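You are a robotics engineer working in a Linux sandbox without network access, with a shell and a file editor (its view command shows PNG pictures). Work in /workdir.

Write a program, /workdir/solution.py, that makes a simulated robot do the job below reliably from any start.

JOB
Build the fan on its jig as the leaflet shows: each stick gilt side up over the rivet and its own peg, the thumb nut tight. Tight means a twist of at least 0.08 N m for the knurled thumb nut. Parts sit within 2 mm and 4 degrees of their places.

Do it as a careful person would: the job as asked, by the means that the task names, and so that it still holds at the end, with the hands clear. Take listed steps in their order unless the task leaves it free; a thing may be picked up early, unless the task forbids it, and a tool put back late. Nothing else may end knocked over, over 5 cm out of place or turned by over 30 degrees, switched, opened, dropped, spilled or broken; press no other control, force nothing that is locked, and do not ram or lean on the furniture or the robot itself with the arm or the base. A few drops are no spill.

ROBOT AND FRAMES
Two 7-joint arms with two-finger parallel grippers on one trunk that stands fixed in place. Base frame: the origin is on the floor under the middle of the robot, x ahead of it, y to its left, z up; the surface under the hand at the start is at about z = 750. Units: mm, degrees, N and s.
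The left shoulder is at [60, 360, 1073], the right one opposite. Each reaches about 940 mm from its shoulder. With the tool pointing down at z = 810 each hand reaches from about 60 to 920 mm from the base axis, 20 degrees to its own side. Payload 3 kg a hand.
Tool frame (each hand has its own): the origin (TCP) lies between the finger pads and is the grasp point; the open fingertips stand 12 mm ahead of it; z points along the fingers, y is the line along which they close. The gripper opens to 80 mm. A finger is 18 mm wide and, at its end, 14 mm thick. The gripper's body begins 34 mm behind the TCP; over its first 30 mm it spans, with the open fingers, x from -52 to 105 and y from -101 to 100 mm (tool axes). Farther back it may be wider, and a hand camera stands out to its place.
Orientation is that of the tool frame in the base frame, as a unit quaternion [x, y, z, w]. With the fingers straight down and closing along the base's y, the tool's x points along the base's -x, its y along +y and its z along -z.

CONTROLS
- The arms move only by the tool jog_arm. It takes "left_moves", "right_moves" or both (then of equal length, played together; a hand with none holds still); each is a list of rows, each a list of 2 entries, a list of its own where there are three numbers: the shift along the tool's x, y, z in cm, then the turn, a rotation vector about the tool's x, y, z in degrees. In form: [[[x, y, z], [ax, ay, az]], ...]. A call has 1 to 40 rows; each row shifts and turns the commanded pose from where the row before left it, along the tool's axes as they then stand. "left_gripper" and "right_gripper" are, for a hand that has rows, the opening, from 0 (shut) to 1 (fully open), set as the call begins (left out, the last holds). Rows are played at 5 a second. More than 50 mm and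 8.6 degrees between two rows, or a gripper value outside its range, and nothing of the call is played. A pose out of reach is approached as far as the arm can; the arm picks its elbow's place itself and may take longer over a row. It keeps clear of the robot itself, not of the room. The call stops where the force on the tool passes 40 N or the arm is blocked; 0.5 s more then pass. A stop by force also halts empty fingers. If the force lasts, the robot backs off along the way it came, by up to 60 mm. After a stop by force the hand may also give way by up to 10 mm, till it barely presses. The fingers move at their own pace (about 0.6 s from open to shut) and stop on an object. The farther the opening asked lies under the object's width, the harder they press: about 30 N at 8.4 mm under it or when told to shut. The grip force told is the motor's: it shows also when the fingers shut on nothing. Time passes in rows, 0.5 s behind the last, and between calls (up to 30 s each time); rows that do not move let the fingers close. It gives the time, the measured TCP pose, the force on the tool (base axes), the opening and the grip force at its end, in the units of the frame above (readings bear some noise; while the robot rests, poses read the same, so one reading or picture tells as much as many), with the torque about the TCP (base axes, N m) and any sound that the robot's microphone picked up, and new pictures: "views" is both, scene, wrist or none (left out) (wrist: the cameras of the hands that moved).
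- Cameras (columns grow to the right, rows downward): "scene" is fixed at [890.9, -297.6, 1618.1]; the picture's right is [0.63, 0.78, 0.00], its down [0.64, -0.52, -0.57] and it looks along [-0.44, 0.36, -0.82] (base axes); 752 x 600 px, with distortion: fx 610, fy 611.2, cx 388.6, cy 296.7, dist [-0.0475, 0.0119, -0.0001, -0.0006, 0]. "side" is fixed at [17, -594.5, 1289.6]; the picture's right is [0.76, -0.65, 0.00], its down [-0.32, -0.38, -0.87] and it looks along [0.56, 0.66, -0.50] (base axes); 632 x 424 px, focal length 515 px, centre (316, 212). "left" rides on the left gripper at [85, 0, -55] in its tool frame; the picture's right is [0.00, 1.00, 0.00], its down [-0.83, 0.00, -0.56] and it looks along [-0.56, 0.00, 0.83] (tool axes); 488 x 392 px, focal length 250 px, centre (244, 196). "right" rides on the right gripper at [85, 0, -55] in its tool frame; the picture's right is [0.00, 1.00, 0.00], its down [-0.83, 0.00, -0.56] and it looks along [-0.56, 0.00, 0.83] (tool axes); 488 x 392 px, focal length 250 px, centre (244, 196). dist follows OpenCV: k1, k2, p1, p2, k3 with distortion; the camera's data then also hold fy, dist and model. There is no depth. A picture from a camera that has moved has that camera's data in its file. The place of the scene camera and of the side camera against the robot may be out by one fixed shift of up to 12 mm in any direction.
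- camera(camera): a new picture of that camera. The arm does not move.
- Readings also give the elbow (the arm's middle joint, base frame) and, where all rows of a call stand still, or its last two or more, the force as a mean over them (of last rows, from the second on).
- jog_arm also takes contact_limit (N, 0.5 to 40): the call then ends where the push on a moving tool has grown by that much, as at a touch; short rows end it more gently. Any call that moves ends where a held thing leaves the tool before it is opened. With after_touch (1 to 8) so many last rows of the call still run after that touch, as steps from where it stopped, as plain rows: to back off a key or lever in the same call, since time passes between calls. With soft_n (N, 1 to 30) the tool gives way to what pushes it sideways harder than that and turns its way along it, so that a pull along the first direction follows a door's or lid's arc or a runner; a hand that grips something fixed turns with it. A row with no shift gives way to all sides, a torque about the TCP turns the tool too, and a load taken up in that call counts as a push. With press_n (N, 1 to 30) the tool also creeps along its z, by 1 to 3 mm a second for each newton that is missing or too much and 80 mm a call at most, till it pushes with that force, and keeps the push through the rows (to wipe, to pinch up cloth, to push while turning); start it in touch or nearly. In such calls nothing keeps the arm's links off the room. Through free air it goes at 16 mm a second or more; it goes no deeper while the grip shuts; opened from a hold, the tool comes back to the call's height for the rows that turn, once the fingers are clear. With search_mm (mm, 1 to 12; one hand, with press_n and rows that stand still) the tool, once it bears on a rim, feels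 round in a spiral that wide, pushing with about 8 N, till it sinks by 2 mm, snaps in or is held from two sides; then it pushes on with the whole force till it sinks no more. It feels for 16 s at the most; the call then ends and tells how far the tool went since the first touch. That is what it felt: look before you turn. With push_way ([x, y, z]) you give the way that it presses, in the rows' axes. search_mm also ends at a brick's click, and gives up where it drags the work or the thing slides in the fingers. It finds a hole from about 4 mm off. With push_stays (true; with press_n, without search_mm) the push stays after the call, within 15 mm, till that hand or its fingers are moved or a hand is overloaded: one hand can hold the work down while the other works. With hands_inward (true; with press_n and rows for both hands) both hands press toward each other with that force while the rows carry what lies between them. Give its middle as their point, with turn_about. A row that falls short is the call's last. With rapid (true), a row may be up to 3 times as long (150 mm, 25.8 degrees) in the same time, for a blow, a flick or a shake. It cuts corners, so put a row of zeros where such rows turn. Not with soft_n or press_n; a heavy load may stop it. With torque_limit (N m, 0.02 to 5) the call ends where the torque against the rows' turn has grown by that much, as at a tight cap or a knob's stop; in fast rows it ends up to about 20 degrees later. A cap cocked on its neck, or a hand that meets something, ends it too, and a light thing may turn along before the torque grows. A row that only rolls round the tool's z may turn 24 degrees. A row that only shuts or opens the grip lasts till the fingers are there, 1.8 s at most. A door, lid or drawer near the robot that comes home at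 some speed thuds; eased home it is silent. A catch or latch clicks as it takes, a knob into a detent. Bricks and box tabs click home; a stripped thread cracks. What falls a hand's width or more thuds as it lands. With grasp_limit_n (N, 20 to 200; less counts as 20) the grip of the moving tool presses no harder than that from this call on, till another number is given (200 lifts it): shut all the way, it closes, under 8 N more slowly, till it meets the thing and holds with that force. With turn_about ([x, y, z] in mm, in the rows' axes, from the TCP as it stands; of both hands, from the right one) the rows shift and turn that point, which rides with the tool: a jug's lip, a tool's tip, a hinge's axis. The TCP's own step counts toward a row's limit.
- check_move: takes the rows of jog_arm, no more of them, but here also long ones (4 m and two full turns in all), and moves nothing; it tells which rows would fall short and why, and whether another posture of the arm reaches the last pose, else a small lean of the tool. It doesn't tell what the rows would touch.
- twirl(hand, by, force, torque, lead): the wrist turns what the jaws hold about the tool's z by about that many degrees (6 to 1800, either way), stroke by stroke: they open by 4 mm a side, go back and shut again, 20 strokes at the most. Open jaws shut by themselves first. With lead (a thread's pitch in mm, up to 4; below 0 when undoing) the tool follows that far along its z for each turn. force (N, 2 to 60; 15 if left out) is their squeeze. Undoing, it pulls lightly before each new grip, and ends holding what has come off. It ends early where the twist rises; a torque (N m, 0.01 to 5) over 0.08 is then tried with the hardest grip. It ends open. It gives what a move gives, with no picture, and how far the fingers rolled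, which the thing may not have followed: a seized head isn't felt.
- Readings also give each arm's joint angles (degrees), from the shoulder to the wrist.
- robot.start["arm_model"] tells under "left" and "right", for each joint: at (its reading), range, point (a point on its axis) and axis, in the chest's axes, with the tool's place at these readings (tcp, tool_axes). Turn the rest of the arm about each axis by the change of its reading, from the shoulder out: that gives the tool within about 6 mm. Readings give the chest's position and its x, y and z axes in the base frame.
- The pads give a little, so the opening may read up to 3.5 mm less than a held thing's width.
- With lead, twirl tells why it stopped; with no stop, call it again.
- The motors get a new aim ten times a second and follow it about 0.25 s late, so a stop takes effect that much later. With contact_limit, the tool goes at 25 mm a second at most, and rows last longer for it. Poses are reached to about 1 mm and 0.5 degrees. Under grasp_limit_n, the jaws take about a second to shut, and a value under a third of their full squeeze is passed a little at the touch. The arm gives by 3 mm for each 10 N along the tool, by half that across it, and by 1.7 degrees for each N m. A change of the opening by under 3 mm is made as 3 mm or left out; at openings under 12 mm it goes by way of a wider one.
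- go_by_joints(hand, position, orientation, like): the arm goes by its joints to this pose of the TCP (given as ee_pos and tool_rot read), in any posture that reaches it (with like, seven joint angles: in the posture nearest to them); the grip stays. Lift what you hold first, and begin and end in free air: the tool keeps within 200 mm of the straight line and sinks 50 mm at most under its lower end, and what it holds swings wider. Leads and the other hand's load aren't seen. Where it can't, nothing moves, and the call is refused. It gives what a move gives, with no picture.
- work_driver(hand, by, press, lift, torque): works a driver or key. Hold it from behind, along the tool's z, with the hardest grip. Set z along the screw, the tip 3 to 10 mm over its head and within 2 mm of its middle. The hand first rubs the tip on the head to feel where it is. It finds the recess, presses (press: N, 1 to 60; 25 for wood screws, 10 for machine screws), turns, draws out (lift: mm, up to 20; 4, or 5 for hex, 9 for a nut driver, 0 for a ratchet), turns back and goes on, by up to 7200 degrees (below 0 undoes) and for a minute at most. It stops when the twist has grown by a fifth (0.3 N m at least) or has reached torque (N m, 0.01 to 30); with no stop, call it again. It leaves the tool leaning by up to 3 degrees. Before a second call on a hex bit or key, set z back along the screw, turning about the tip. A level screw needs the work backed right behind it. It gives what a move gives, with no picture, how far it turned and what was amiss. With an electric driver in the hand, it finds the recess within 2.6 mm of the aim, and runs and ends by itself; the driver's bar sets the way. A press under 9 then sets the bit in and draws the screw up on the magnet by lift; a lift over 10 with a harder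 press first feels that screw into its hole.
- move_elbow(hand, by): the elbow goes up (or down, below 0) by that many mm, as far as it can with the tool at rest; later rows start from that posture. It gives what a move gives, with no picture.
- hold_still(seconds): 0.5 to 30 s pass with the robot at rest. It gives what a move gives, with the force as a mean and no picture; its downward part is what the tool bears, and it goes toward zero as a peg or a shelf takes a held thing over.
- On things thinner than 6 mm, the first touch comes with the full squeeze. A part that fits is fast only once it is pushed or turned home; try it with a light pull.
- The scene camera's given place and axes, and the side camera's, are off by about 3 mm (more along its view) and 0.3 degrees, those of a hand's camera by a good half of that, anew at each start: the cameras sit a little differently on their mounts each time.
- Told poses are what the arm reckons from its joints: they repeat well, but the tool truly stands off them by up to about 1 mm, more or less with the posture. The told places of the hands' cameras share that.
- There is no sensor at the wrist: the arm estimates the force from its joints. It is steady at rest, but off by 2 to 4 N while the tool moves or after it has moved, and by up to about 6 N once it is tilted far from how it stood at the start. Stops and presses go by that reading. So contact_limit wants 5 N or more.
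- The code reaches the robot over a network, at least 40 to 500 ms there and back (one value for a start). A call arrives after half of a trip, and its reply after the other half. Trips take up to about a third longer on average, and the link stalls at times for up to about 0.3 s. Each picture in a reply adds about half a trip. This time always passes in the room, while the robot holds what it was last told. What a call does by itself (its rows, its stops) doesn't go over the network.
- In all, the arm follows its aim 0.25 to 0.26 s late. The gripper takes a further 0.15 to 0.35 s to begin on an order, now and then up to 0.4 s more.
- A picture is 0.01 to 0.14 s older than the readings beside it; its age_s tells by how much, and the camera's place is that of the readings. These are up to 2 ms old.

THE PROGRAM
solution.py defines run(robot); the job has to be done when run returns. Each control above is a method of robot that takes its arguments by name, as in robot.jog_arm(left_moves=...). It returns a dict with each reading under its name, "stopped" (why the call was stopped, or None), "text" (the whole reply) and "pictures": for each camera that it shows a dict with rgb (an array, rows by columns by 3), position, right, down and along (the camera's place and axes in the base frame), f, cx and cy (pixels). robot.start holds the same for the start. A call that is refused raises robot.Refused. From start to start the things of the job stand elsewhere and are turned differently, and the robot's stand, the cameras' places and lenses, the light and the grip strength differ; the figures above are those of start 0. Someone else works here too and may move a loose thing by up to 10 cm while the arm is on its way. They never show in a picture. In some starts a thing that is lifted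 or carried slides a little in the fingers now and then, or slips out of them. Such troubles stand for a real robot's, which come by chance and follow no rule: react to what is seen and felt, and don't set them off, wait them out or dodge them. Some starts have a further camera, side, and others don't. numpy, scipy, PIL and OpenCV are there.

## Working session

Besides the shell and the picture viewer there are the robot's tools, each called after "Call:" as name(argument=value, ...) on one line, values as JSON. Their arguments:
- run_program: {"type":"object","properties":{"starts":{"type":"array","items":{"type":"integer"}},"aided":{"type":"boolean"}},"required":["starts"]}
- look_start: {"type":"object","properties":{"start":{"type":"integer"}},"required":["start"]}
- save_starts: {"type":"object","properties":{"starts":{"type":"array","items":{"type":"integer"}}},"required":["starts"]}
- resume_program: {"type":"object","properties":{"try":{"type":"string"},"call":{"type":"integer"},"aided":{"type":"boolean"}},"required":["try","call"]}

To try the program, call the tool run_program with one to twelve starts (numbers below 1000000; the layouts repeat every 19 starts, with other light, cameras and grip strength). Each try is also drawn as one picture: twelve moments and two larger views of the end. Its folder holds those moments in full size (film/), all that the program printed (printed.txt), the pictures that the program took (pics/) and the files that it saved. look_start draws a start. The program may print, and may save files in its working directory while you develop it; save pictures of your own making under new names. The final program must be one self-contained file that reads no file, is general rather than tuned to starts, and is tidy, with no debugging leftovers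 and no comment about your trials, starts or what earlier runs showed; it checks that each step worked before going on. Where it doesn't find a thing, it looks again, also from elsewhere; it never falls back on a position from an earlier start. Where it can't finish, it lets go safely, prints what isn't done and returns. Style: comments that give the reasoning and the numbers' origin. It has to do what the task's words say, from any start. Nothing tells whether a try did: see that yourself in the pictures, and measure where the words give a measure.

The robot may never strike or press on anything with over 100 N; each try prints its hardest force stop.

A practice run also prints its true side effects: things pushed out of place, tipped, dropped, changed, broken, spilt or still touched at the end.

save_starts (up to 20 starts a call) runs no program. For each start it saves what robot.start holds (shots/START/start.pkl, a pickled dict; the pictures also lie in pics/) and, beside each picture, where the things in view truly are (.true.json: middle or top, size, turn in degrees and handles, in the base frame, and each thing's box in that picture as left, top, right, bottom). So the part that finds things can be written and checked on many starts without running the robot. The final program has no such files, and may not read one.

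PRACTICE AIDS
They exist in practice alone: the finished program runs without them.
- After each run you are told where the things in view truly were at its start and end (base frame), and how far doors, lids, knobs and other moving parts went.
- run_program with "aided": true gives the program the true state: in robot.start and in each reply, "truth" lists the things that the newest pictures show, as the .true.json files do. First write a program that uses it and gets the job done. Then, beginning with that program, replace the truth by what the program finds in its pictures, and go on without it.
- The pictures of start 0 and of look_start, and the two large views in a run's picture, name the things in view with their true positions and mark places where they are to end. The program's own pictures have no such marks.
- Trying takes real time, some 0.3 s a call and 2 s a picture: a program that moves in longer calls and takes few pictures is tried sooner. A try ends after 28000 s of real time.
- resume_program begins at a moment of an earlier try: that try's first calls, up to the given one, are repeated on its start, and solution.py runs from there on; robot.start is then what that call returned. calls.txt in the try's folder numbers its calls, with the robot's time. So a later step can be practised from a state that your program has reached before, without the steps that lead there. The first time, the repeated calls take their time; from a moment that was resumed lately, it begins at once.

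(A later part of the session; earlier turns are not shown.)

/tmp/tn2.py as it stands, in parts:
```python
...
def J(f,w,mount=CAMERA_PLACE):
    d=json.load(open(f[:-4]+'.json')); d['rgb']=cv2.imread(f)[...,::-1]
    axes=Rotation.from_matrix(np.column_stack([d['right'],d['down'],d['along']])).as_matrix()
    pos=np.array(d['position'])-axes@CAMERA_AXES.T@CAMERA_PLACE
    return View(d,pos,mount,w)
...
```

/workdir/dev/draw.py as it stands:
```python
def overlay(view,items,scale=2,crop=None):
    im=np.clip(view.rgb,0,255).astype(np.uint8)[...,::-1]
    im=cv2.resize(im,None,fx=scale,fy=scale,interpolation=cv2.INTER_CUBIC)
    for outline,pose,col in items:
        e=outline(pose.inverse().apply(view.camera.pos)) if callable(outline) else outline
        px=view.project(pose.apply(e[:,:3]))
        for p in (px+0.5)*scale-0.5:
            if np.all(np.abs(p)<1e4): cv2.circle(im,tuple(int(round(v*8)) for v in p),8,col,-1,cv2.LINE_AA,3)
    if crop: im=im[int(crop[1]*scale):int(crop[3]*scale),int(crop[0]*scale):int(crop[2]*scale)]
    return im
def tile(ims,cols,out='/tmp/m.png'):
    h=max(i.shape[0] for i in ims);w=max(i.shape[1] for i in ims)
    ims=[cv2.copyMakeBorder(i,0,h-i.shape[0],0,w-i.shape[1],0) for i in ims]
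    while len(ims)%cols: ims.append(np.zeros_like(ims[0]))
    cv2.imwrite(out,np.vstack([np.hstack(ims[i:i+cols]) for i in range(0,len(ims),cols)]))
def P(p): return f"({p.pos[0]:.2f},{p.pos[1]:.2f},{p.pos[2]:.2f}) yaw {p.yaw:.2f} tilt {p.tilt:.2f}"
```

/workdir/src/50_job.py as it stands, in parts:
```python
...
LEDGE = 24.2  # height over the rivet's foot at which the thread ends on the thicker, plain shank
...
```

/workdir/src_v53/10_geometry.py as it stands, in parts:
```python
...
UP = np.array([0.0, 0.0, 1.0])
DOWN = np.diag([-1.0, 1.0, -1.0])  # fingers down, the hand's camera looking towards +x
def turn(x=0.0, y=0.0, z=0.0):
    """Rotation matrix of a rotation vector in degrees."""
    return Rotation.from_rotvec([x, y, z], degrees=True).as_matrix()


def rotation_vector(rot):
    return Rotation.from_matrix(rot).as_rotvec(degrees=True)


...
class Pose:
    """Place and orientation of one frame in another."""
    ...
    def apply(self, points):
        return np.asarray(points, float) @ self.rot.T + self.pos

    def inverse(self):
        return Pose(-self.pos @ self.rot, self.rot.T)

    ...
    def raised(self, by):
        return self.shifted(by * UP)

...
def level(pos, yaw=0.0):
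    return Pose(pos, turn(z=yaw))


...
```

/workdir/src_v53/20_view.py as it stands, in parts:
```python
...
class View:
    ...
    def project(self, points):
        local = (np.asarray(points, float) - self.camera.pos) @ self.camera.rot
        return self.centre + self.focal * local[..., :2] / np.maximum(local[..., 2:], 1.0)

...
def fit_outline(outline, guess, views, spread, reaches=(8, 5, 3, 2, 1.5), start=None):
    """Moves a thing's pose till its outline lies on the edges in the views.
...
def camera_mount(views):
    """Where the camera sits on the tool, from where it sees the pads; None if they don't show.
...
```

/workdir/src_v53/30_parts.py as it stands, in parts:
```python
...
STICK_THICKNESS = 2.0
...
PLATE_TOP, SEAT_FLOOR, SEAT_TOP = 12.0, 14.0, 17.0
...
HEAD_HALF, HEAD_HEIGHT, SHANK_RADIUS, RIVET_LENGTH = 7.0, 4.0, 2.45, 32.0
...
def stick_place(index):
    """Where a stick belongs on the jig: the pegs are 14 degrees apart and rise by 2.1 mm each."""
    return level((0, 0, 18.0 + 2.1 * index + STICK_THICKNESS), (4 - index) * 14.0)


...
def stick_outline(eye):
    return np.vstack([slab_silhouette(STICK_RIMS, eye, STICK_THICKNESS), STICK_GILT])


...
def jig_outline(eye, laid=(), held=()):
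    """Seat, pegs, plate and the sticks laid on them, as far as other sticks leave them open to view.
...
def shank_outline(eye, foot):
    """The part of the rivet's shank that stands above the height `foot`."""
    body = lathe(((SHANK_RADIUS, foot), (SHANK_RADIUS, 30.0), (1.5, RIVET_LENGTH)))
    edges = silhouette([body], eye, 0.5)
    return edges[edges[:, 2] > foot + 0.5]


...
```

```bash
cd /workdir && sed -n 1,175p src/30_parts.py; cat dev/build.sh dev/final.sh dev/lg.sh; ls dev
```

```text
# ----------------------------------------------------------------------------------------------
# The kit. Sizes are in mm and were measured in close views of the hand cameras.
# ----------------------------------------------------------------------------------------------

# The leaflet's order, from the lowest peg to the highest.
ORDER = ("guard", "red", "orange", "yellow", "green", "teal", "blue", "purple", "guard")

# Tint (see View.tint) of each blade, and of the things that could be taken for one. The wood of the
# shanks passes for orange; a guard is brown all over.
TINTS = {"guard": (0.19, -0.09), "red": (0.72, 0.03), "orange": (0.42, -0.41), "yellow": (0.1, -0.9),
         "green": (-0.6, -0.5), "teal": (-0.85, 0.11), "blue": (-0.28, 0.6), "purple": (0.28, 0.72),
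         "rail": (0.13, -0.24), "gilt": (0.01, -0.24)}
WOODS = ("orange", "guard")

# Board: origin in the middle of the felt, x away from the robot. Two pairs of rails bear the sticks.
TABLE_Z, BOARD_THICKNESS = 750.5, 9.0
BOARD_HALF, FRAME_WIDTH, RAIL_TOP = np.array([180.0, 410.0]), 8.0, 10.0
RAILS = [np.array([(-150, y - 5), (160, y - 5), (160, y + 5), (-150, y + 5)], float)
         for y in (-360, -235, 235, 360)]

# Stick: origin in the pivot hole on the upper face, x towards the blade.
STICK_THICKNESS = 2.0
HOLE_RADIUS, NECK = 2.95, 55.0  # the blade begins at the neck
STICK_SIDE = np.array([(-12.0, 0.0), (-10.93, 4.02), (-8.0, 6.97), (-4.0, 8.05), (NECK, 7.07)]
                      + [(152 + 23 * math.sin(a), 23 * math.cos(a)) for a in np.radians(range(0, 91, 15))])
SLOT = np.array([(131.2, -2.45), (131.2, 2.45), (138.5, 2.45), (138.5, -2.45)])
DIAMONDS = ((70.45, 3.4, 2.75), (81.7, 4.65, 3.95), (95.0, 6.35, 5.35), (111.2, 8.25, 6.85))  # x, half sizes

# Jig: origin on the felt under the middle of the seat, x along the middle stick.
PLATE = np.array([(-25, -35), (75, -165), (140, -150), (185, -70),
                  (185, 70), (140, 150), (75, 165), (-25, 35)], float)
PLATE_TOP, SEAT_FLOOR, SEAT_TOP = 12.0, 14.0, 17.0
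SEAT_INNER, SEAT_OUTER = 7.5, 11.5  # half sides
PEG_CIRCLE, PEG_RADIUS, PIN_HEIGHT = 135.0, 6.0, 7.0

# Rivet: origin under its head, z along the shank. Nut: origin under its collar, z towards the dome.
HEAD_HALF, HEAD_HEIGHT, SHANK_RADIUS, RIVET_LENGTH = 7.0, 4.0, 2.45, 32.0
NUT_RADIUS, NUT_HEIGHT = 10.7, 14.0


def stick_place(index):
    """Where a stick belongs on the jig: the pegs are 14 degrees apart and rise by 2.1 mm each."""
    return level((0, 0, 18.0 + 2.1 * index + STICK_THICKNESS), (4 - index) * 14.0)


def peg_shoulder(index):
    return stick_place(index).apply((PEG_CIRCLE, 0, -STICK_THICKNESS))


def stick_width(x):
    """The width that the 18 mm pads meet when they take a stick this far from its hole."""
    return 2 * np.interp((x - 9, x + 9), *STICK_SIDE.T).max()


def within_stick(points, margin=0.0):
    """Which points, given in a stick's frame, lie over or under it."""
    x = points[..., 0]
    return ((np.abs(points[..., 1]) < np.interp(x, *STICK_SIDE.T) + margin)
            & (x > STICK_SIDE[0, 0] - margin) & (x < STICK_SIDE[-1, 0] + margin))


def uncovered(edges, eye, sticks, margin=1.0):
    """The edge points that none of these sticks hides from the eye."""
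    for stick in sticks:
        points, origin = stick.inverse().apply(edges[:, :3]), stick.inverse().apply(eye)
        cut = points + (origin - points) * (points[:, 2:] / (points[:, 2:] - origin[2]))
        edges = edges[(points[:, 2] > -0.5) | ~within_stick(cut, margin)]
    return edges


STICK_CORNERS = np.vstack([STICK_SIDE * [1, -1], STICK_SIDE[-2:0:-1]])
STICK_RIMS = np.vstack([polygon_edge(STICK_CORNERS, 0, 2.5, trim=0.0), polygon_edge(SLOT, 0, 2.0),
                        arc_edge((0, 0, 0), -HOLE_RADIUS, 16)])
STICK_POINTS = np.array([(x, k * np.interp(x, *STICK_SIDE.T), 0) for x in range(-9, 175, 7)
                         for k in ((-0.85, -0.5, 0, 0.5, 0.85) if x > 120 else (-0.85, 0.85) if x > 64
                                   else (-0.8, 0, 0.8))])  # clear of the gilt
GILT_POINTS = np.array([(x + k * a, 0, 0) for x, a, _ in DIAMONDS for k in (-0.3, 0, 0.3)])
STICK_PIECES = (np.array([(-12, -8), (NECK, -8), (NECK, 8), (-12, 8)]),
                np.array([(NECK, -7), (152, -23), (175, -13), (175, 13), (152, 23), (NECK, 7)]))
STICK_BODIES = [np.column_stack([piece * (1.02, 1.2), np.zeros(len(piece))]) for piece in STICK_PIECES]
STICK_GILT = np.vstack([polygon_edge([(x - a, 0), (x, -b), (x + a, 0), (x, b)], 0, 1.5)
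                        for x, a, b in DIAMONDS])


def stick_outline(eye):
    return np.vstack([slab_silhouette(STICK_RIMS, eye, STICK_THICKNESS), STICK_GILT])


def board_outline(eye):
    frame = polygon_edge(square(1.0)[::-1] * (BOARD_HALF - FRAME_WIDTH), 0, 20, trim=10)
    rim = polygon_edge(square(1.0) * BOARD_HALF, 0, 20, trim=10)
    rails = np.vstack([polygon_edge(rail, RAIL_TOP, 30) for rail in RAILS])
    return np.vstack([frame, slab_silhouette(rim, eye, BOARD_THICKNESS), rails])


JIG_TOPS = np.vstack([polygon_edge(square(SEAT_OUTER), SEAT_TOP, 1.5, -1),
                      polygon_edge(square(SEAT_INNER)[::-1], SEAT_TOP, 1.5, -1)]
                     + [arc_edge(peg_shoulder(index), PEG_RADIUS, 14, -1) for index in range(len(ORDER))])
PLATE_RIM = polygon_edge(PLATE, PLATE_TOP, 6, 1, 3)


def jig_outline(eye, laid=(), held=()):
    """Seat, pegs, plate and the sticks laid on them, as far as other sticks leave them open to view.

    The sticks are given as poses in the jig's frame.
    """
    parts = [JIG_TOPS, slab_silhouette(PLATE_RIM, eye, PLATE_TOP)]
    parts += [placed(stick_outline(stick.inverse().apply(eye))[::2], stick) for stick in laid]
    return np.vstack([uncovered(edges, eye, [*laid[max(index - 1, 0):], *held])
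                      for index, edges in enumerate(parts)])


RIVET_BODIES = (np.array([(x, y, z) for x, y in square(HEAD_HALF) for z in (0.0, HEAD_HEIGHT)]),
                lathe(((SHANK_RADIUS, HEAD_HEIGHT), (SHANK_RADIUS, 30.0), (1.6, RIVET_LENGTH))))
NUT_BODIES = (lathe(((7.0, 3.3), (NUT_RADIUS, 4.3), (NUT_RADIUS, 11.8), (9.6, 12.9), (5.0, NUT_HEIGHT))),
              lathe(((7.0, 0.0), (7.0, 3.3))))


def rivet_outline(eye):
    top = polygon_edge(square(HEAD_HALF - 0.1), HEAD_HEIGHT, 1.0)
    return silhouette(RIVET_BODIES, eye, creases=[top[faces_eye(top, eye) & (eye[2] > HEAD_HEIGHT)]])


def nut_outline(eye):
    edges = silhouette(NUT_BODIES, eye)
    if eye[2] > -0.3 * np.linalg.norm(eye):
        return edges
    return np.vstack([edges, arc_edge((0, 0, 0), -2.5, 12), arc_edge((0, 0, 0), 7.0, 24)])


def shank_outline(eye, foot):
    """The part of the rivet's shank that stands above the height `foot`."""
    body = lathe(((SHANK_RADIUS, foot), (SHANK_RADIUS, 30.0), (1.5, RIVET_LENGTH)))
    edges = silhouette([body], eye, 0.5)
    return edges[edges[:, 2] > foot + 0.5]


# A small part: its convex bodies and outline, the point to hold it by when it isn't upright, the
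# height of the TCP over its foot when it is, and the orientations that it can rest in.
Part = collections.namedtuple("Part", "name bodies outline middle grip_height rests")
RIVET = Part("rivet", RIVET_BODIES, rivet_outline, np.array([0, 0, 2.0]), 28.0,
             [turn(z=yaw) for yaw in range(0, 90, 15)]
             + [turn(z=yaw) @ turn(y=99) for yaw in range(0, 360, 10)])
NUT = Part("nut", NUT_BODIES, nut_outline, np.array([0, 0, 8.0]), 14.0,
           [np.eye(3), turn(y=180)] + [turn(z=yaw) @ turn(y=90) for yaw in range(0, 360, 15)])
#!/bin/bash
# usage: build.sh [extra files]  -> solution.py with the development wrapper
cd /workdir && cat src/*.py dev/wrap.py "$@" > solution.py && python3 -m py_compile solution.py
#!/bin/bash
# the tidy single file: src without the development lines
cd /workdir && cat src/*.py | grep -vE '^\s*log\(' > solution.py && python3 -m py_compile solution.py && python3 dev/lint.py
#!/bin/bash
# usage: lg.sh RUN [grep pattern]
for d in /workdir/runs/$(printf %03d $1)_*; do echo "== $d"; tail -4 $d/printed.txt; grep -v "^    [lr] t=\|^  look v" $d/log.txt | grep -E "${2:-.}" | sed 's/np.float64//g' | cut -c1-${3:-230}; done
build.sh
cal.py
draw.py
e1.py
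e2.py
e3.py
e4.py
e5.py
e6.py
ed.py
final.sh
final_v50.py
final_v53.py
jigfit.py
last.py
lg.sh
lib0.py
lint.py
mont.py
num.py
s1.py
s2.py
t1.py
t2.py
t3.py
t4.py
t5.py
t6.py
util.py
wrap.py
x1.py
x2.py
x3.py
x4.py
x5.py
x6.py
x7.py
x8.py
x9.py
xback.py
xc.py
xdrop.py
xdrop2.py
xflat.py
xflip.py
xnut.py
xnut2.py
xres.py
```

```bash
cd /workdir && ls runs/*/log.txt | wc -l; for f in runs/0[3-4]*/log.txt; do echo -n "$(dirname $f | cut -d/ -f2): "; grep -a 'TRIAL ' $f | awk '{for(i=1;i<=NF;i++) if($i=="TRIAL") printf "%s", $(i+1)}'; echo; done | awk 'length($2)>0'; sed -n 425,470p runs/053_start12345/calls.txt | cut -c1-220
```

```text
79
030_start41: 0123
030_start42: 0123
031_start39: 012345678
031_start41: 0122345678
033_start44: 012345678
033_start50: 0012345678
035_start54: 0123456
037_start64: 0123455678
037_start73: 012345678
038_start59: 01
038_start62: 012
039_start59: 0001
039_start64: 001
040_start49: 0123456788
040_start62: 012
042_start62: 3
043_start62: 34567
044_start76: 012345
044_start78: 012345678
044_start80: 01234456788
044_start84: 012345678
046_start76: 6
048_start81: 0123456778
048_start85: 012345678
048_start86: 012345678
048_start89: 012345678
425 689.2 s go_by_joints
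426 692.0 s jog_arm
427 692.7 s jog_arm
428 694.7 s jog_arm
429 695.7 s jog_arm
430 697.7 s jog_arm
431 698.7 s jog_arm
432 700.7 s jog_arm
433 701.7 s jog_arm
434 704.3 s jog_arm
435 705.3 s jog_arm
436 707.4 s jog_arm
437 708.3 s jog_arm
438 710.9 s jog_arm
439 711.9 s jog_arm
440 717.8 s jog_arm
441 717.9 s check_move
442 717.9 s check_move
443 723.3 s jog_arm
444 724.2 s jog_arm
445 724.4 s check_move
446 724.5 s check_move
447 728.2 s jog_arm
448 729.2 s jog_arm
449 730.1 s check_move
450 730.2 s check_move
451 734.8 s jog_arm
452 735.8 s jog_arm
453 736.3 s check_move
454 737.7 s jog_arm
455 739.3 s jog_arm
456 741.6 s jog_arm
457 743.4 s jog_arm
458 744.8 s jog_arm
459 744.9 s check_move
460 750.5 s jog_arm
461 751.4 s jog_arm
462 752.7 s jog_arm
463 753.9 s jog_arm
464 755.0 s jog_arm
465 756.8 s jog_arm
466 756.9 s check_move
467 760.8 s jog_arm
468 761.8 s jog_arm
469 763.1 s jog_arm
470 764.1 s jog_arm
```

```bash
cd /workdir && cat dev/util.py dev/wrap.py dev/xres.py; cat > /tmp/tq1.py <<'E'
__name__='x'
exec(open('/tmp/tn2.py').read())
d='/workdir/runs/053_start12345'
fs=[f for f in sorted(glob.glob(d+'/pics/*.png')) if '000_' not in f]
M={'right':camera_mount([J(f,80) for f in fs[:2]]),'left':camera_mount([J(f,80) for f in fs[2:6]])}
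print(M)
for f in fs:
    n=int(f.split('/')[-1][:3]); s=f.split('_')[-1][:-4]
    v=J(f,13.4,M[s])
    if v.tool.pos[2]<900: print(n,s,v.tool.pos.round(1),rotation_vector(v.tool.rot@DOWN.T).round(0), end=' | ')
E
python3 /tmp/tq1.py
```

```text
import pickle,glob,sys,os
import numpy as np
np.set_printoptions(suppress=True,linewidth=170,precision=2)
src=''.join(open(f).read() for f in sorted(glob.glob(''+os.environ.get("SRC","/workdir/src")+'/*.py')))
exec(compile(src,'src','exec'),globals())
def old(f,mount=CAMERA_PLACE):
    d=pickle.load(open(f,'rb'));return View(d['pic'],d['p'],mount,d['w'])
exec(open('/workdir/dev/draw.py').read(),globals())
def V(d,n,mount=None):
    f=f'{d}/v{n:03d}'; x=pickle.load(open(f+'.pkl','rb')); pic=dict(x['pic']); pic['rgb']=cv2.imread(f+'.png')[...,::-1]
    v=View(pic,x['p'],x['m'] if mount is None else mount,x['w']); v.truth=x['truth']; v.side=x['side']; v.n=n; return v
def R(n): return sorted(glob.glob(f'/workdir/runs/{n:03d}_*'))
def survey(d,ns=(('r',(1,2)),('l',(3,4,5,6)))):
    out=[]
    for side,k in ns:
        m=camera_mount([V(d,n) for n in k])
        out+=[V(d,n,m if m is not None else CAMERA_PLACE) for n in k]
    return out
def truths(vs,name):
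    o={}
    for v in vs:
        for t in v.truth or []:
            if name in t['name']: o[(t['name'],tuple(t['centre']))]=t
    return list(o.values())


# ---- development wrapper ----
import pickle as _pickle
np.set_printoptions(suppress=True,linewidth=200,precision=2)
def log(*a):
    if not a: return
    with open('log.txt','a') as f: print(*a,file=f)
def P(p): return "None" if p is None else f"({p.pos[0]:.2f},{p.pos[1]:.2f},{p.pos[2]:.2f}) yaw {p.yaw:.2f} tilt {p.tilt:.2f}"
_n=[0]; TRUTH={}
_note=Hand.note
def _note2(self,reply):
    _note(self,reply)
    h,s=heading_and_swing(self.pose.rot)
    log(f"    {self.side[0]} t={reply.get('time_s')} {self.pose.pos} h {h:.1f} sw {s[:2]} w {self.opening} gf {reply.get(self.side+'_gripper_force')} f {self.force} q {np.round(self.joints).astype(int)}", self.stopped or '', *[l for l in reply.get('text','').split('\n') if 'sound' in l.lower() or 'heard' in l.lower()])
    if reply.get('truth'): TRUTH['now']=reply['truth']
Hand.note=_note2
_look=Hand.look
def _look2(self,*a,**k):
    v=_look(self,*a,**k); _n[0]+=1; v.n=_n[0]
    pic=dict(self.reply['pictures'][self.side]); rgb=pic.pop('rgb')
    cv2.imwrite(f'v{_n[0]:03d}.png',np.asarray(rgb)[...,::-1])
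    _pickle.dump(dict(pic=pic,p=self.pose.pos,m=self.mount,w=self.opening,side=self.side,truth=self.reply.get('truth')),open(f'v{_n[0]:03d}.pkl','wb'))
    log(f'  look v{_n[0]:03d}')
    return v
Hand.look=_look2
def things(t):
    if isinstance(t,dict):
        if 'things' in t: return t['things']
        return [x for v in t.values() for x in things(v)]
    return t
def true(name,t=None):
    return [x for x in things(t or TRUTH['now']) if name in x['name']]
def tlog(*names):
    if not TRUTH: return
    for n in names:
        for x in true(n): log('  TRUE',x['name'],x['centre'],x['yaw'],x['tilt'],x['foot_top_z'])

# resume hook: state at the resumed moment
RES_COUNT=6; RES_STOP=7
_init=Builder.__init__
def _init2(self,robot):
    _init(self,robot); self.count=RES_COUNT
Builder.__init__=_init2
class _Stop(BaseException): pass
_lay=Builder.lay_stick
def _lay2(self):
    _lay(self)
    if self.count>=RES_STOP: raise _Stop()
Builder.lay_stick=_lay2
def run(robot):
    try: Builder(robot).build()
    except _Stop: print('stopped by dev')
MOST_FAILURES=5
{'right': array([ 82.59,   0.05, -54.73]), 'left': array([ 86.27,  -0.38, -57.74])}
22 left [411.   98.3 853.8] [  0.   0. -75.] | 29 right [332.6 -49.1 820.3] [ 0.  0. 90.] | 33 right [332.  -48.7 820.2] [ -0.   0. 165.] | 40 left [335.9 124.  819. ] [  0.  -0. -90.] | 45 left [335.4 124.1 820.2] [  0.   0. -15.] | 51 right [331.9 -49.7 833.7] [-0.  1. 90.] | 67 right [412.8 100.1 835.3] [-0.  0. 64.] | 74 right [414.3 101.5 833. ] [ 0.  0. 65.] | 82 right [414.5 101.4 832.7] [ 0. -0. 66.] | 95 right [414.5 100.9 839.5] [-0.  0. 67.] | 101 left [414.   99.2 852.7] [ -0.  -0. -15.] | 105 left [373.1 356.5 827.9] [ 0.  0. 90.] | 116 left [446.1 146.4 824.1] [-0. -0. 56.] | 124 left [438.2 134.7 808. ] [ 2. -4. 56.] | 130 left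 [437.8 134.3 829.5] [ 1. -0. 56.] | 135 left [ 539.1 -160.3  829. ] [ -0.  -0. -90.] | 168 left [336.5 123.6 821.5] [ -0.  -0. -90.] | 172 left [335.3 124.4 819.5] [  0.   0. -15.] | 177 left [482.2  30.1 853.2] [ -0.  -0. -13.] | 194 left [376.6 356.7 826.1] [ 0.  0. 90.] | 230 left [ 542.4 -161.6  825.6] [ -0.  -0. -90.] | 240 left [455.4 136.4 824.2] [ 0. -0. 42.] | 248 left [445.2 126.4 808.7] [ 2. -4. 42.] | 253 left [446.  127.4 831. ] [ 0. -0. 42.] | 257 left [501.6 356.9 828.7] [-0.  0. 90.] | 267 left [464.7 125.8 824.2] [-0. -1. 28.] | 275 left [454.  120.5 808.5] [ 1. -6. 28.] | 280 left [454.5 119.7 834.3] [ 1. -3. 28.] | 284 left [ 342.8 -160.6  827.7] [  0.   0. -90.] | 294 left [469.6 111.1 823. ] [ 0. -0. 14.] | 301 left [455.3 108.6 809.1] [ 1. -5. 14.] | 307 left [455.6 109.2 835.8] [ 0. -0. 14.] | 311 left [ 594.1 -160.1  826.9] [ -0.  -0. -90.] | 320 left [472.3  99.  824. ] [ 0. -0. -0.] | 328 left [455.9  99.  807.8] [-0. -5. -1.] | 333 left [457.   99.1 838.5] [-0. -0. -1.] | 337 left [437.  356.8 827. ] [-0.  0. 90.] | 347 left [470.9  85.1 823.8] [ -0.  -0. -14.] | 354 left [455.5  88.1 806.9] [ -0.  -5. -14.] | 360 left [454.6  89.  839.8] [ -0.  -0. -14.] | 364 left [ 407.7 -160.6  827. ] [  0.  -0. -90.] | 373 left [464.6  71.2 822.3] [  0.   0. -28.] | 379 left [452.3  78.4 808.1] [ -2.  -7. -28.] | 384 left [452.9  77.5 842.2] [ -1.  -3. -28.] | 388 left [567.2 357.7 826.9] [-0.  0. 90.] | 397 left [456.7  59.5 822.2] [  0.  -1. -42.] | 405 left [445.2  70.3 807.5] [ -1.  -4. -42.] | 410 left [444.8  70.  843.5] [ -0.  -2. -42.] | 414 left [ 472.9 -161.1  826.9] [ -0.   0. -90.] | 424 left [446.5  50.8 823.8] [ -0.  -0. -56.] | 431 left [437.   64.2 808. ] [ -2.  -4. -56.] | 433 left [437.1  64.2 806.8] [ -2.  -4. -56.] | 437 left [444.2  51.2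 823.3] [ -1.  -6. -56.] | 444 left [435.4  64.6 808.4] [ -3.  -9. -56.] | 447 left [435.4  64.6 807.5] [ -3.  -9. -56.] | 451 left [444.4  53.  824.9] [ -4.  -9. -56.] | 458 left [436.6  64.7 808.7] [ -6. -13. -56.] | 460 left [436.6  64.6 808.7] [ -6. -13. -56.] | 464 left [444.   52.5 825.2] [ -6. -15. -56.] | 494 left [335.9 124.  820.4] [ -0.   0. -90.] | 498 left [336.6 124.6 819.6] [ -0.   0. -15.] | 502 left [460.3 356.3 827.6] [-0.  0. 90.] | 511 left [445.8  48.4 825. ] [  0.  -0. -56.] | 519 left [438.   62.5 808.6] [ -2.  -4. -56.] | 521 left [438.2  62.3 807.7] [ -2.  -4. -56.] | 525 left [446.4  50.4 824.2] [ -1.  -6. -56.] | 532 left [437.8  62.1 811.7] [ -3. -10. -56.] | 536 left [445.2  51.4 822.3] [ -7. -14. -55.] | 566 left [338.3 121.3 819.3] [  0.   0. -89.] | 570 left [336.4 122.6 819.6] [  -0.   -0. -165.] | 574 left [457.1 356.5 828.8] [-0. -0. 90.] | 583 left [442.6  50.7 824.8] [  0.  -1. -56.] | 588 left [437.   62.8 808.1] [ -2.  -5. -56.] | 592 left [444.7  51.4 823.4] [ -1.  -7. -56.] | 598 left [435.9  63.6 809.5] [ -3. -11. -56.] | 600 left [436.   63.6 807.8] [ -3. -11. -56.] | 604 left [444.6  52.1 824. ] [ -4. -12. -56.] | 633 left [335.7 125.1 819.7] [ -0.   0. -90.] | 637 left [335.8 125.1 819.3] [  0.  -0. -15.] | 641 left [460.9 357.5 828.4] [-0.  0. 90.] | 651 left [444.5  49.3 826.1] [ -1.  -1. -56.] | 658 left [438.4  61.5 811.3] [ -4.  -8. -56.] | 662 left [446.1  50.  821.8] [ -6. -12. -56.] | 691 left [342.  123.4 821.1] [ -1.  -0. -90.] | 695 left [342.8 124.3 819.4] [  0.  -0. -15.] | 699 left [450.5 357.  828.4] [ 0.  0. 90.] | 708 left [444.9  49.8 823.4] [ -1.  -0. -56.] | 716 left [438.7  61.3 808.4] [ -6.  -8. -56.] | 718 left [438.6  61.2 807.9] [ -6.  -8. -56.] | 722 left [446.3  50.  824.5] [ -5. -10. -56.] | 729 left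 [438.1  62.1 809.2] [ -8. -14. -55.] | 731 left [438.1  62.1 808.3] [ -8. -14. -55.] | 736 left [437.9  61.8 847. ] [ -8. -15. -56.] | 740 left [337.4 124.1 820.7] [ -0.   0. -60.] | 748 left [423.   49.3 827.9] [ -0.   0. -80.] | 756 left [412.8  99.3 852.6] [  0.  -0. 100.] | 768 left [413.7  99.5 852.1] [-1.  0. 99.] | 780 left [413.9  98.9 848.9] [ -0.  -0. 100.] | 792 left [413.5  99.3 852.7] [  0.   0. 100.] | 806 left [413.1  98.9 853.6] [ -1.  -0. 163.] | 
```

```bash
cd /workdir && cat dev/draw.py; cat > /tmp/tq2.py <<'E'
__name__='x'
exec(open('/tmp/tn2.py').read())
d='/workdir/runs/053_start12345/pics/'
M=np.array([ 86.27,  -0.38, -57.74])
tiles=[]
def chk(v,held):
    pivot,fits=Pose((0,0,held.pos[2])),[]
    for pitch,sl in itertools.product((0,4,-4,9,-9,15),(0,5,-5)):
        fits.append(fit_outline(stick_outline,v.tool@pivot@Pose((sl,0,0),turn(y=pitch))@pivot.inverse()@held,[v],(2,2,2,2,2,2)))
        if fits[-1][1]>0.85: break
    return max(fits,key=lambda f:f[1])+(len(fits),)
for n in (397,424,511,583,651,708):
    v=J(d+f'{n}_left.png',13.4,M)
    p,sh,k=chk(v,Pose((44,0,8.3),DOWN)); h=v.tool.inverse()@p
    print(n,h.pos.round(2),rotation_vector(DOWN@h.rot).round(1),round(sh,2),k)
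    S=3
    im=cv2.resize(np.clip(v.rgb[...,::-1]*1.3,0,255).astype(np.uint8),None,fx=S,fy=S,interpolation=cv2.INTER_CUBIC)
    e=stick_outline(p.inverse().apply(v.camera.pos))
    for q in v.project(p.apply(e[:,:3])): cv2.circle(im,tuple(np.rint((q+0.5)*S-0.5).astype(int)),1,(0,255,0),-1)
    tiles.append(im[0:1176,500:964])
cv2.imwrite('/tmp/m.png',np.hstack(tiles[:4]))
E
python3 /tmp/tq2.py
```

```text
def overlay(view,items,scale=2,crop=None):
    im=np.clip(view.rgb,0,255).astype(np.uint8)[...,::-1]
    im=cv2.resize(im,None,fx=scale,fy=scale,interpolation=cv2.INTER_CUBIC)
    for outline,pose,col in items:
        e=outline(pose.inverse().apply(view.camera.pos)) if callable(outline) else outline
        px=view.project(pose.apply(e[:,:3]))
        for p in (px+0.5)*scale-0.5:
            if np.all(np.abs(p)<1e4): cv2.circle(im,tuple(int(round(v*8)) for v in p),8,col,-1,cv2.LINE_AA,3)
    if crop: im=im[int(crop[1]*scale):int(crop[3]*scale),int(crop[0]*scale):int(crop[2]*scale)]
    return im
def tile(ims,cols,out='/tmp/m.png'):
    h=max(i.shape[0] for i in ims);w=max(i.shape[1] for i in ims)
    ims=[cv2.copyMakeBorder(i,0,h-i.shape[0],0,w-i.shape[1],0) for i in ims]
    while len(ims)%cols: ims.append(np.zeros_like(ims[0]))
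    cv2.imwrite(out,np.vstack([np.hstack(ims[i:i+cols]) for i in range(0,len(ims),cols)]))
def P(p): return f"({p.pos[0]:.2f},{p.pos[1]:.2f},{p.pos[2]:.2f}) yaw {p.yaw:.2f} tilt {p.tilt:.2f}"
397 [43.86 -0.09  8.37] [-0.   0.3  0.2] 0.96 1
424 [43.58  0.01  8.36] [0.1 0.4 0. ] 0.98 1
511 [44.49 -0.1   8.58] [-0.1  0.4  0.2] 0.97 1
583 [43.84  0.2   7.88] [-0.5  0.5 -0.3] 0.99 1
651 [47.95  0.03  4.54] [ 1.8  4.3 -0.1] 0.88 2
708 [46.4   0.05  4.5 ] [ 1.   5.6 -0.1] 0.98 4
```

View /tmp/m.png

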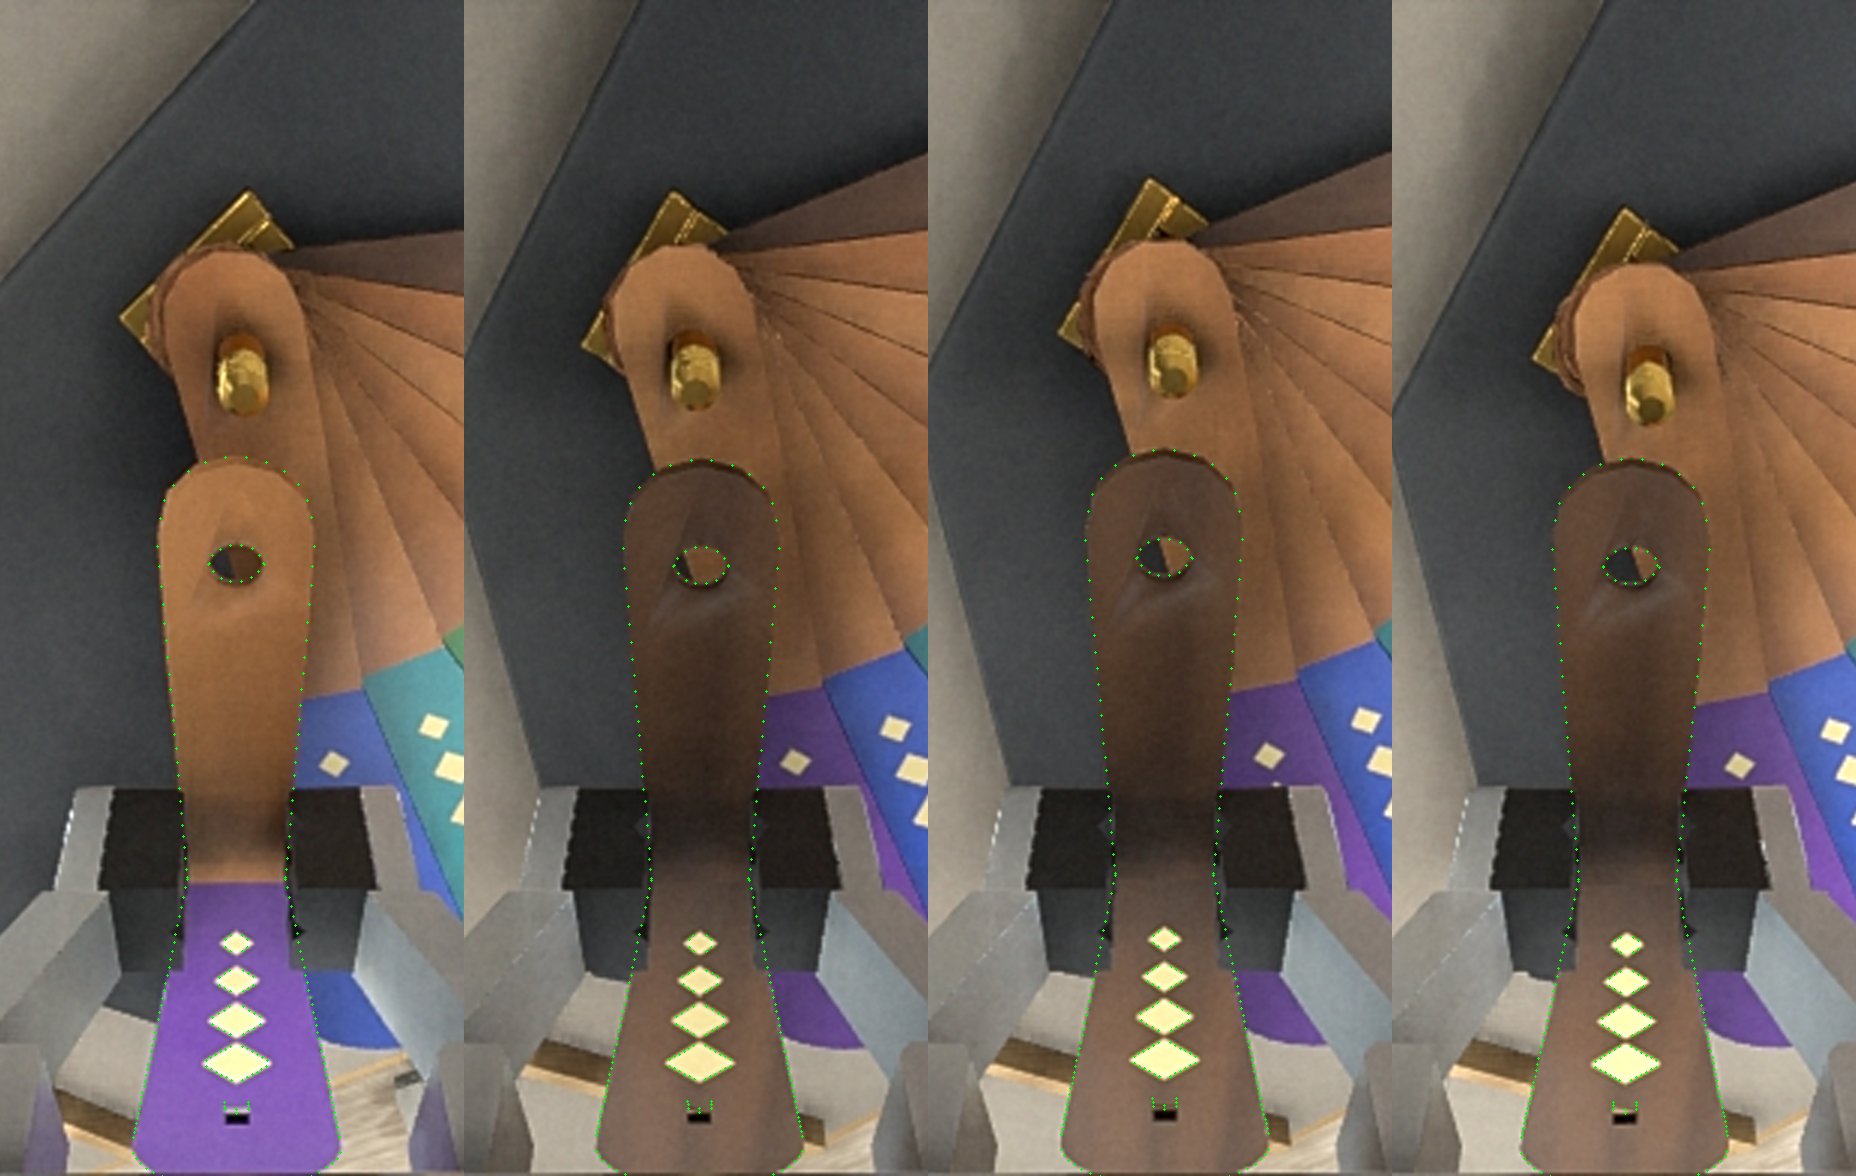

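```bash
cd /workdir && cat > /tmp/tq3.py <<'E'
__name__='x'
exec(open('/tmp/tn2.py').read())
d='/workdir/runs/053_start12345/pics/'
M=np.array([ 86.27,  -0.38, -57.74])
def chk(v,held):
    pivot,fits=Pose((0,0,held.pos[2])),[]
    for pitch,sl in itertools.product((0,4,-4,9,-9,15),(0,5,-5)):
        fits.append(fit_outline(stick_outline,v.tool@pivot@Pose((sl,0,0),turn(y=pitch))@pivot.inverse()@held,[v],(2,2,2,2,2,2)))
        if fits[-1][1]>0.85: break
    return max(fits,key=lambda f:f[1])+(len(fits),)
tiles=[]
jig=level((413,99,759.5))
for cnt,seq in ((6,(373,379)),(7,(397,405)),(8,(424,431,433,-437,444,447,-451,458,460,-464)),(8,(511,519,521,-525,532,-536)),(8,(583,588,-592,598,600,-604)),(8,(651,658,-662)),(8,(708,716,718,-722,729,731))):
    held=Pose((44,0,8.3),DOWN); laid=[stick_place(i) for i in range(cnt)]
    for k,n in enumerate(seq):
        v=J(d+f'{abs(n)}_left.png',13.4,M)
        p,sh,kk=chk(v,held); held=v.tool.inverse()@p; ex=''
        if k==0 or n<0:
            jig,s1=fit_outline(lambda eye: jig_outline(eye,laid,[jig.inverse()@p]),jig,[v],(3,3,1,.1,.1,1)); jig=level(jig.pos,jig.yaw)
            foot=max(HEAD_HEIGHT, stick_place(cnt).pos[2] - SEAT_FLOOR - STICK_THICKNESS) + 0.5
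            seat=jig.raised(SEAT_FLOOR)
            riv,s2=fit_outline(lambda eye: shank_outline(eye, foot), seat, [v],(0.4, 0.4, 0.05, 0.05, 0.05, 0.05), (3, 2, 1.5))
            ledge=level(riv.pos+LEDGE*UP,stick_place(cnt).yaw+jig.yaw)
            ex=f'jig {jig.pos} {s1:.2f} riv {(seat.inverse()@riv).pos} {s2:.2f}'
        print(cnt,n,held.pos.round(2),rotation_vector(DOWN@held.rot).round(1),round(sh,2),kk,'hole',((ledge.inverse()@p).pos-(0,0,2)).round(2),ex)
        if n in (379,405,431,433,444,447,519,521,588,598,600,716,729,731,532,658):
            c=v.project(p.pos); x,y=np.rint(c).astype(int)
            im=cv2.resize(np.clip(v.rgb[y-45:y+30,x-38:x+38,::-1]*1.5,0,255).astype(np.uint8),None,fx=5,fy=5,interpolation=cv2.INTER_CUBIC)
            cv2.putText(im,str(n),(5,25),0,0.8,(255,255,255),2); tiles.append(im)
tile(tiles,4)
E
python3 /tmp/tq3.py
```

```text
6 373 [45.44  0.    6.11] [ 0.   2.6 -0. ] 0.96 1 hole [12.93 -0.08 17.33] jig [413.35  98.84 758.75] 0.88 riv [-0.13  0.16  0.  ] 0.91
6 379 [45.32  0.1   6.13] [ 0.   2.7 -0.1] 0.96 1 hole [-0.11  0.29 -2.39] 
7 397 [43.86 -0.09  8.37] [-0.   0.3  0.2] 0.96 1 hole [14.77 -0.76 14.58] jig [413.47  98.9  758.68] 0.92 riv [0.04 0.06 0.  ] 1.00
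7 405 [42.65  0.15  7.93] [-0.5  1.9 -0.2] 0.96 1 hole [ 0.78  0.17 -2.48] 
8 424 [43.58  0.01  8.36] [0.1 0.4 0. ] 0.98 1 hole [15.06  0.58 16.26] jig [413.66  99.38 758.58] 0.87 riv [-0.12 -0.15  0.  ] 0.96
8 431 [43.47  0.13  4.54] [-1.6  6.2  0. ] 0.95 4 hole [-0.84  0.01  1.1 ] 
8 433 [43.39  0.11  4.99] [-1.4  5.5  0. ] 0.95 1 hole [-0.64  0.09 -0.52] 
8 -437 [43.38  0.08  5.02] [-1.5  5.5  0. ] 0.98 1 hole [14.2  -0.97 15.42] jig [413.61  98.9  758.56] 0.92 riv [-0.14  0.23 -0.  ] 0.87
8 444 [43.1  -0.03  2.34] [-0.7  9.8  0.2] 0.92 4 hole [-1.21 -0.75  0.28] 
8 447 [42.66 -0.06  2.5 ] [-0.7  9.9  0.2] 0.92 1 hole [-0.74 -0.77 -0.71] 
8 -451 [43.03  0.01  2.33] [-0.8  9.9  0.1] 0.98 1 hole [13.63  0.67 16.25] jig [413.68  99.08 758.88] 0.94 riv [-0.42 -0.   -0.  ] 0.97
8 458 [42.44  0.28 -1.15] [-1.3 15.6 -0.2] 0.94 4 hole [0.13 0.28 0.36] 
8 460 [42.46  0.27 -1.16] [-1.2 15.6 -0.2] 0.92 1 hole [0.2  0.23 0.28] 
8 -464 [42.06  0.02 -1.78] [-1.4 16.9  0.3] 0.98 1 hole [14.72 -0.34 16.59] jig [413.8  98.3 758.7] 0.88 riv [-0.62  0.55 -0.01] 0.94
8 511 [44.49 -0.1   8.58] [-0.1  0.4  0.2] 0.97 1 hole [15.06 -1.13 17.25] jig [413.56  98.25 758.76] 0.90 riv [-0.1   0.12  0.  ] 1.00
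8 519 [44.35  0.15  4.57] [-1.9  6.3  0. ] 0.95 4 hole [-0.4   0.54  1.54] 
8 521 [44.47  0.14  4.63] [-2.  6.  0.] 0.96 1 hole [-0.24  0.58  0.57] 
8 -525 [44.28  0.14  4.6 ] [-1.8  6.3 -0. ] 0.99 1 hole [14.42  0.81 15.99] jig [413.61  98.62 758.71] 0.93 riv [ 0.11 -0.35  0.01] 0.97
8 532 [43.09  0.39 -4.1 ] [-0.7 15.2 -0.4] 0.96 10 hole [0.36 0.29 9.15] 
8 -536 [42.29  0.33 -6.21] [-0.6 19.  -0.3] 0.94 4 hole [15.22  0.1  18.34] jig [413.54  99.25 758.7 ] 0.86 riv [-0.63 -0.11 -0.  ] 0.94
8 583 [43.84  0.2   7.88] [-0.5  0.5 -0.3] 0.99 1 hole [12.66 -2.25 17.64] jig [413.53  99.22 758.67] 0.89 riv [-0.28 -0.3   0.  ] 0.96
8 588 [43.68  0.22  3.81] [-2.8  6.6 -0. ] 0.95 4 hole [-0.   -0.41  1.83] 
8 -592 [43.52  0.06  3.78] [-2.7  6.8  0.2] 0.97 1 hole [13.89  0.02 15.75] jig [413.76  98.74 758.74] 0.92 riv [-0.2  0.   0. ] 0.87
8 598 [43.49 -0.02  1.71] [-1.8  9.8  0.4] 0.96 4 hole [-0.84 -0.82  0.87] 
8 600 [43.09  0.09  0.64] [-1.6 11.8  0.2] 0.93 1 hole [-0.55 -0.72  0.35] 
8 -604 [42.97  0.07  0.53] [-1.7 12.1  0.1] 0.96 1 hole [14.64  0.31 15.65] jig [413.53  98.6  758.75] 0.88 riv [-0.45  0.46 -0.01] 0.97
8 651 [47.95  0.03  4.54] [ 1.8  4.3 -0.1] 0.88 2 hole [10.32 -2.25 21.66] jig [413.71  98.63 758.81] 0.87 riv [-0.08  0.08  0.  ] 0.96
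8 658 [42.57 -0.08 -2.1 ] [ 0.6 13.4 -0. ] 0.9 12 hole [ 2.26 -0.35  8.01] 
8 -662 [44.22 -0.07 -5.66] [ 0.2 17.1  0.1] 0.96 4 hole [14.74 -0.17 18.06] jig [413.86  99.   758.95] 0.93 riv [-0.51  0.15 -0.  ] 0.91
8 708 [46.4   0.05  4.5 ] [ 1.   5.6 -0.1] 0.98 4 hole [11.91 -1.6  19.27] jig [413.55  99.01 759.01] 0.93 riv [-0.14 -0.18  0.  ] 0.93
8 716 [45.93  0.14  0.89] [ 0.  10.7 -0.1] 0.93 4 hole [ 0.06 -0.06  0.78] 
8 718 [46.01  0.19  0.73] [ 0.2 10.8 -0.2] 0.96 1 hole [ 0.   -0.12  0.34] 
8 -722 [45.7   0.16  0.67] [ 0.  11.2 -0.2] 0.98 1 hole [13.76  0.38 16.03] jig [413.72  97.93 758.98] 0.91 riv [-0.31  0.4  -0.  ] 0.91
8 729 [45.35 -0.02 -1.15] [ 0.2 14.   0.1] 0.96 1 hole [-0.17 -0.17 -1.05] 
8 731 [45.3  -0.01 -1.07] [ 0.3 14.   0. ] 0.91 1 hole [-0.09 -0.17 -2.  ] 
```

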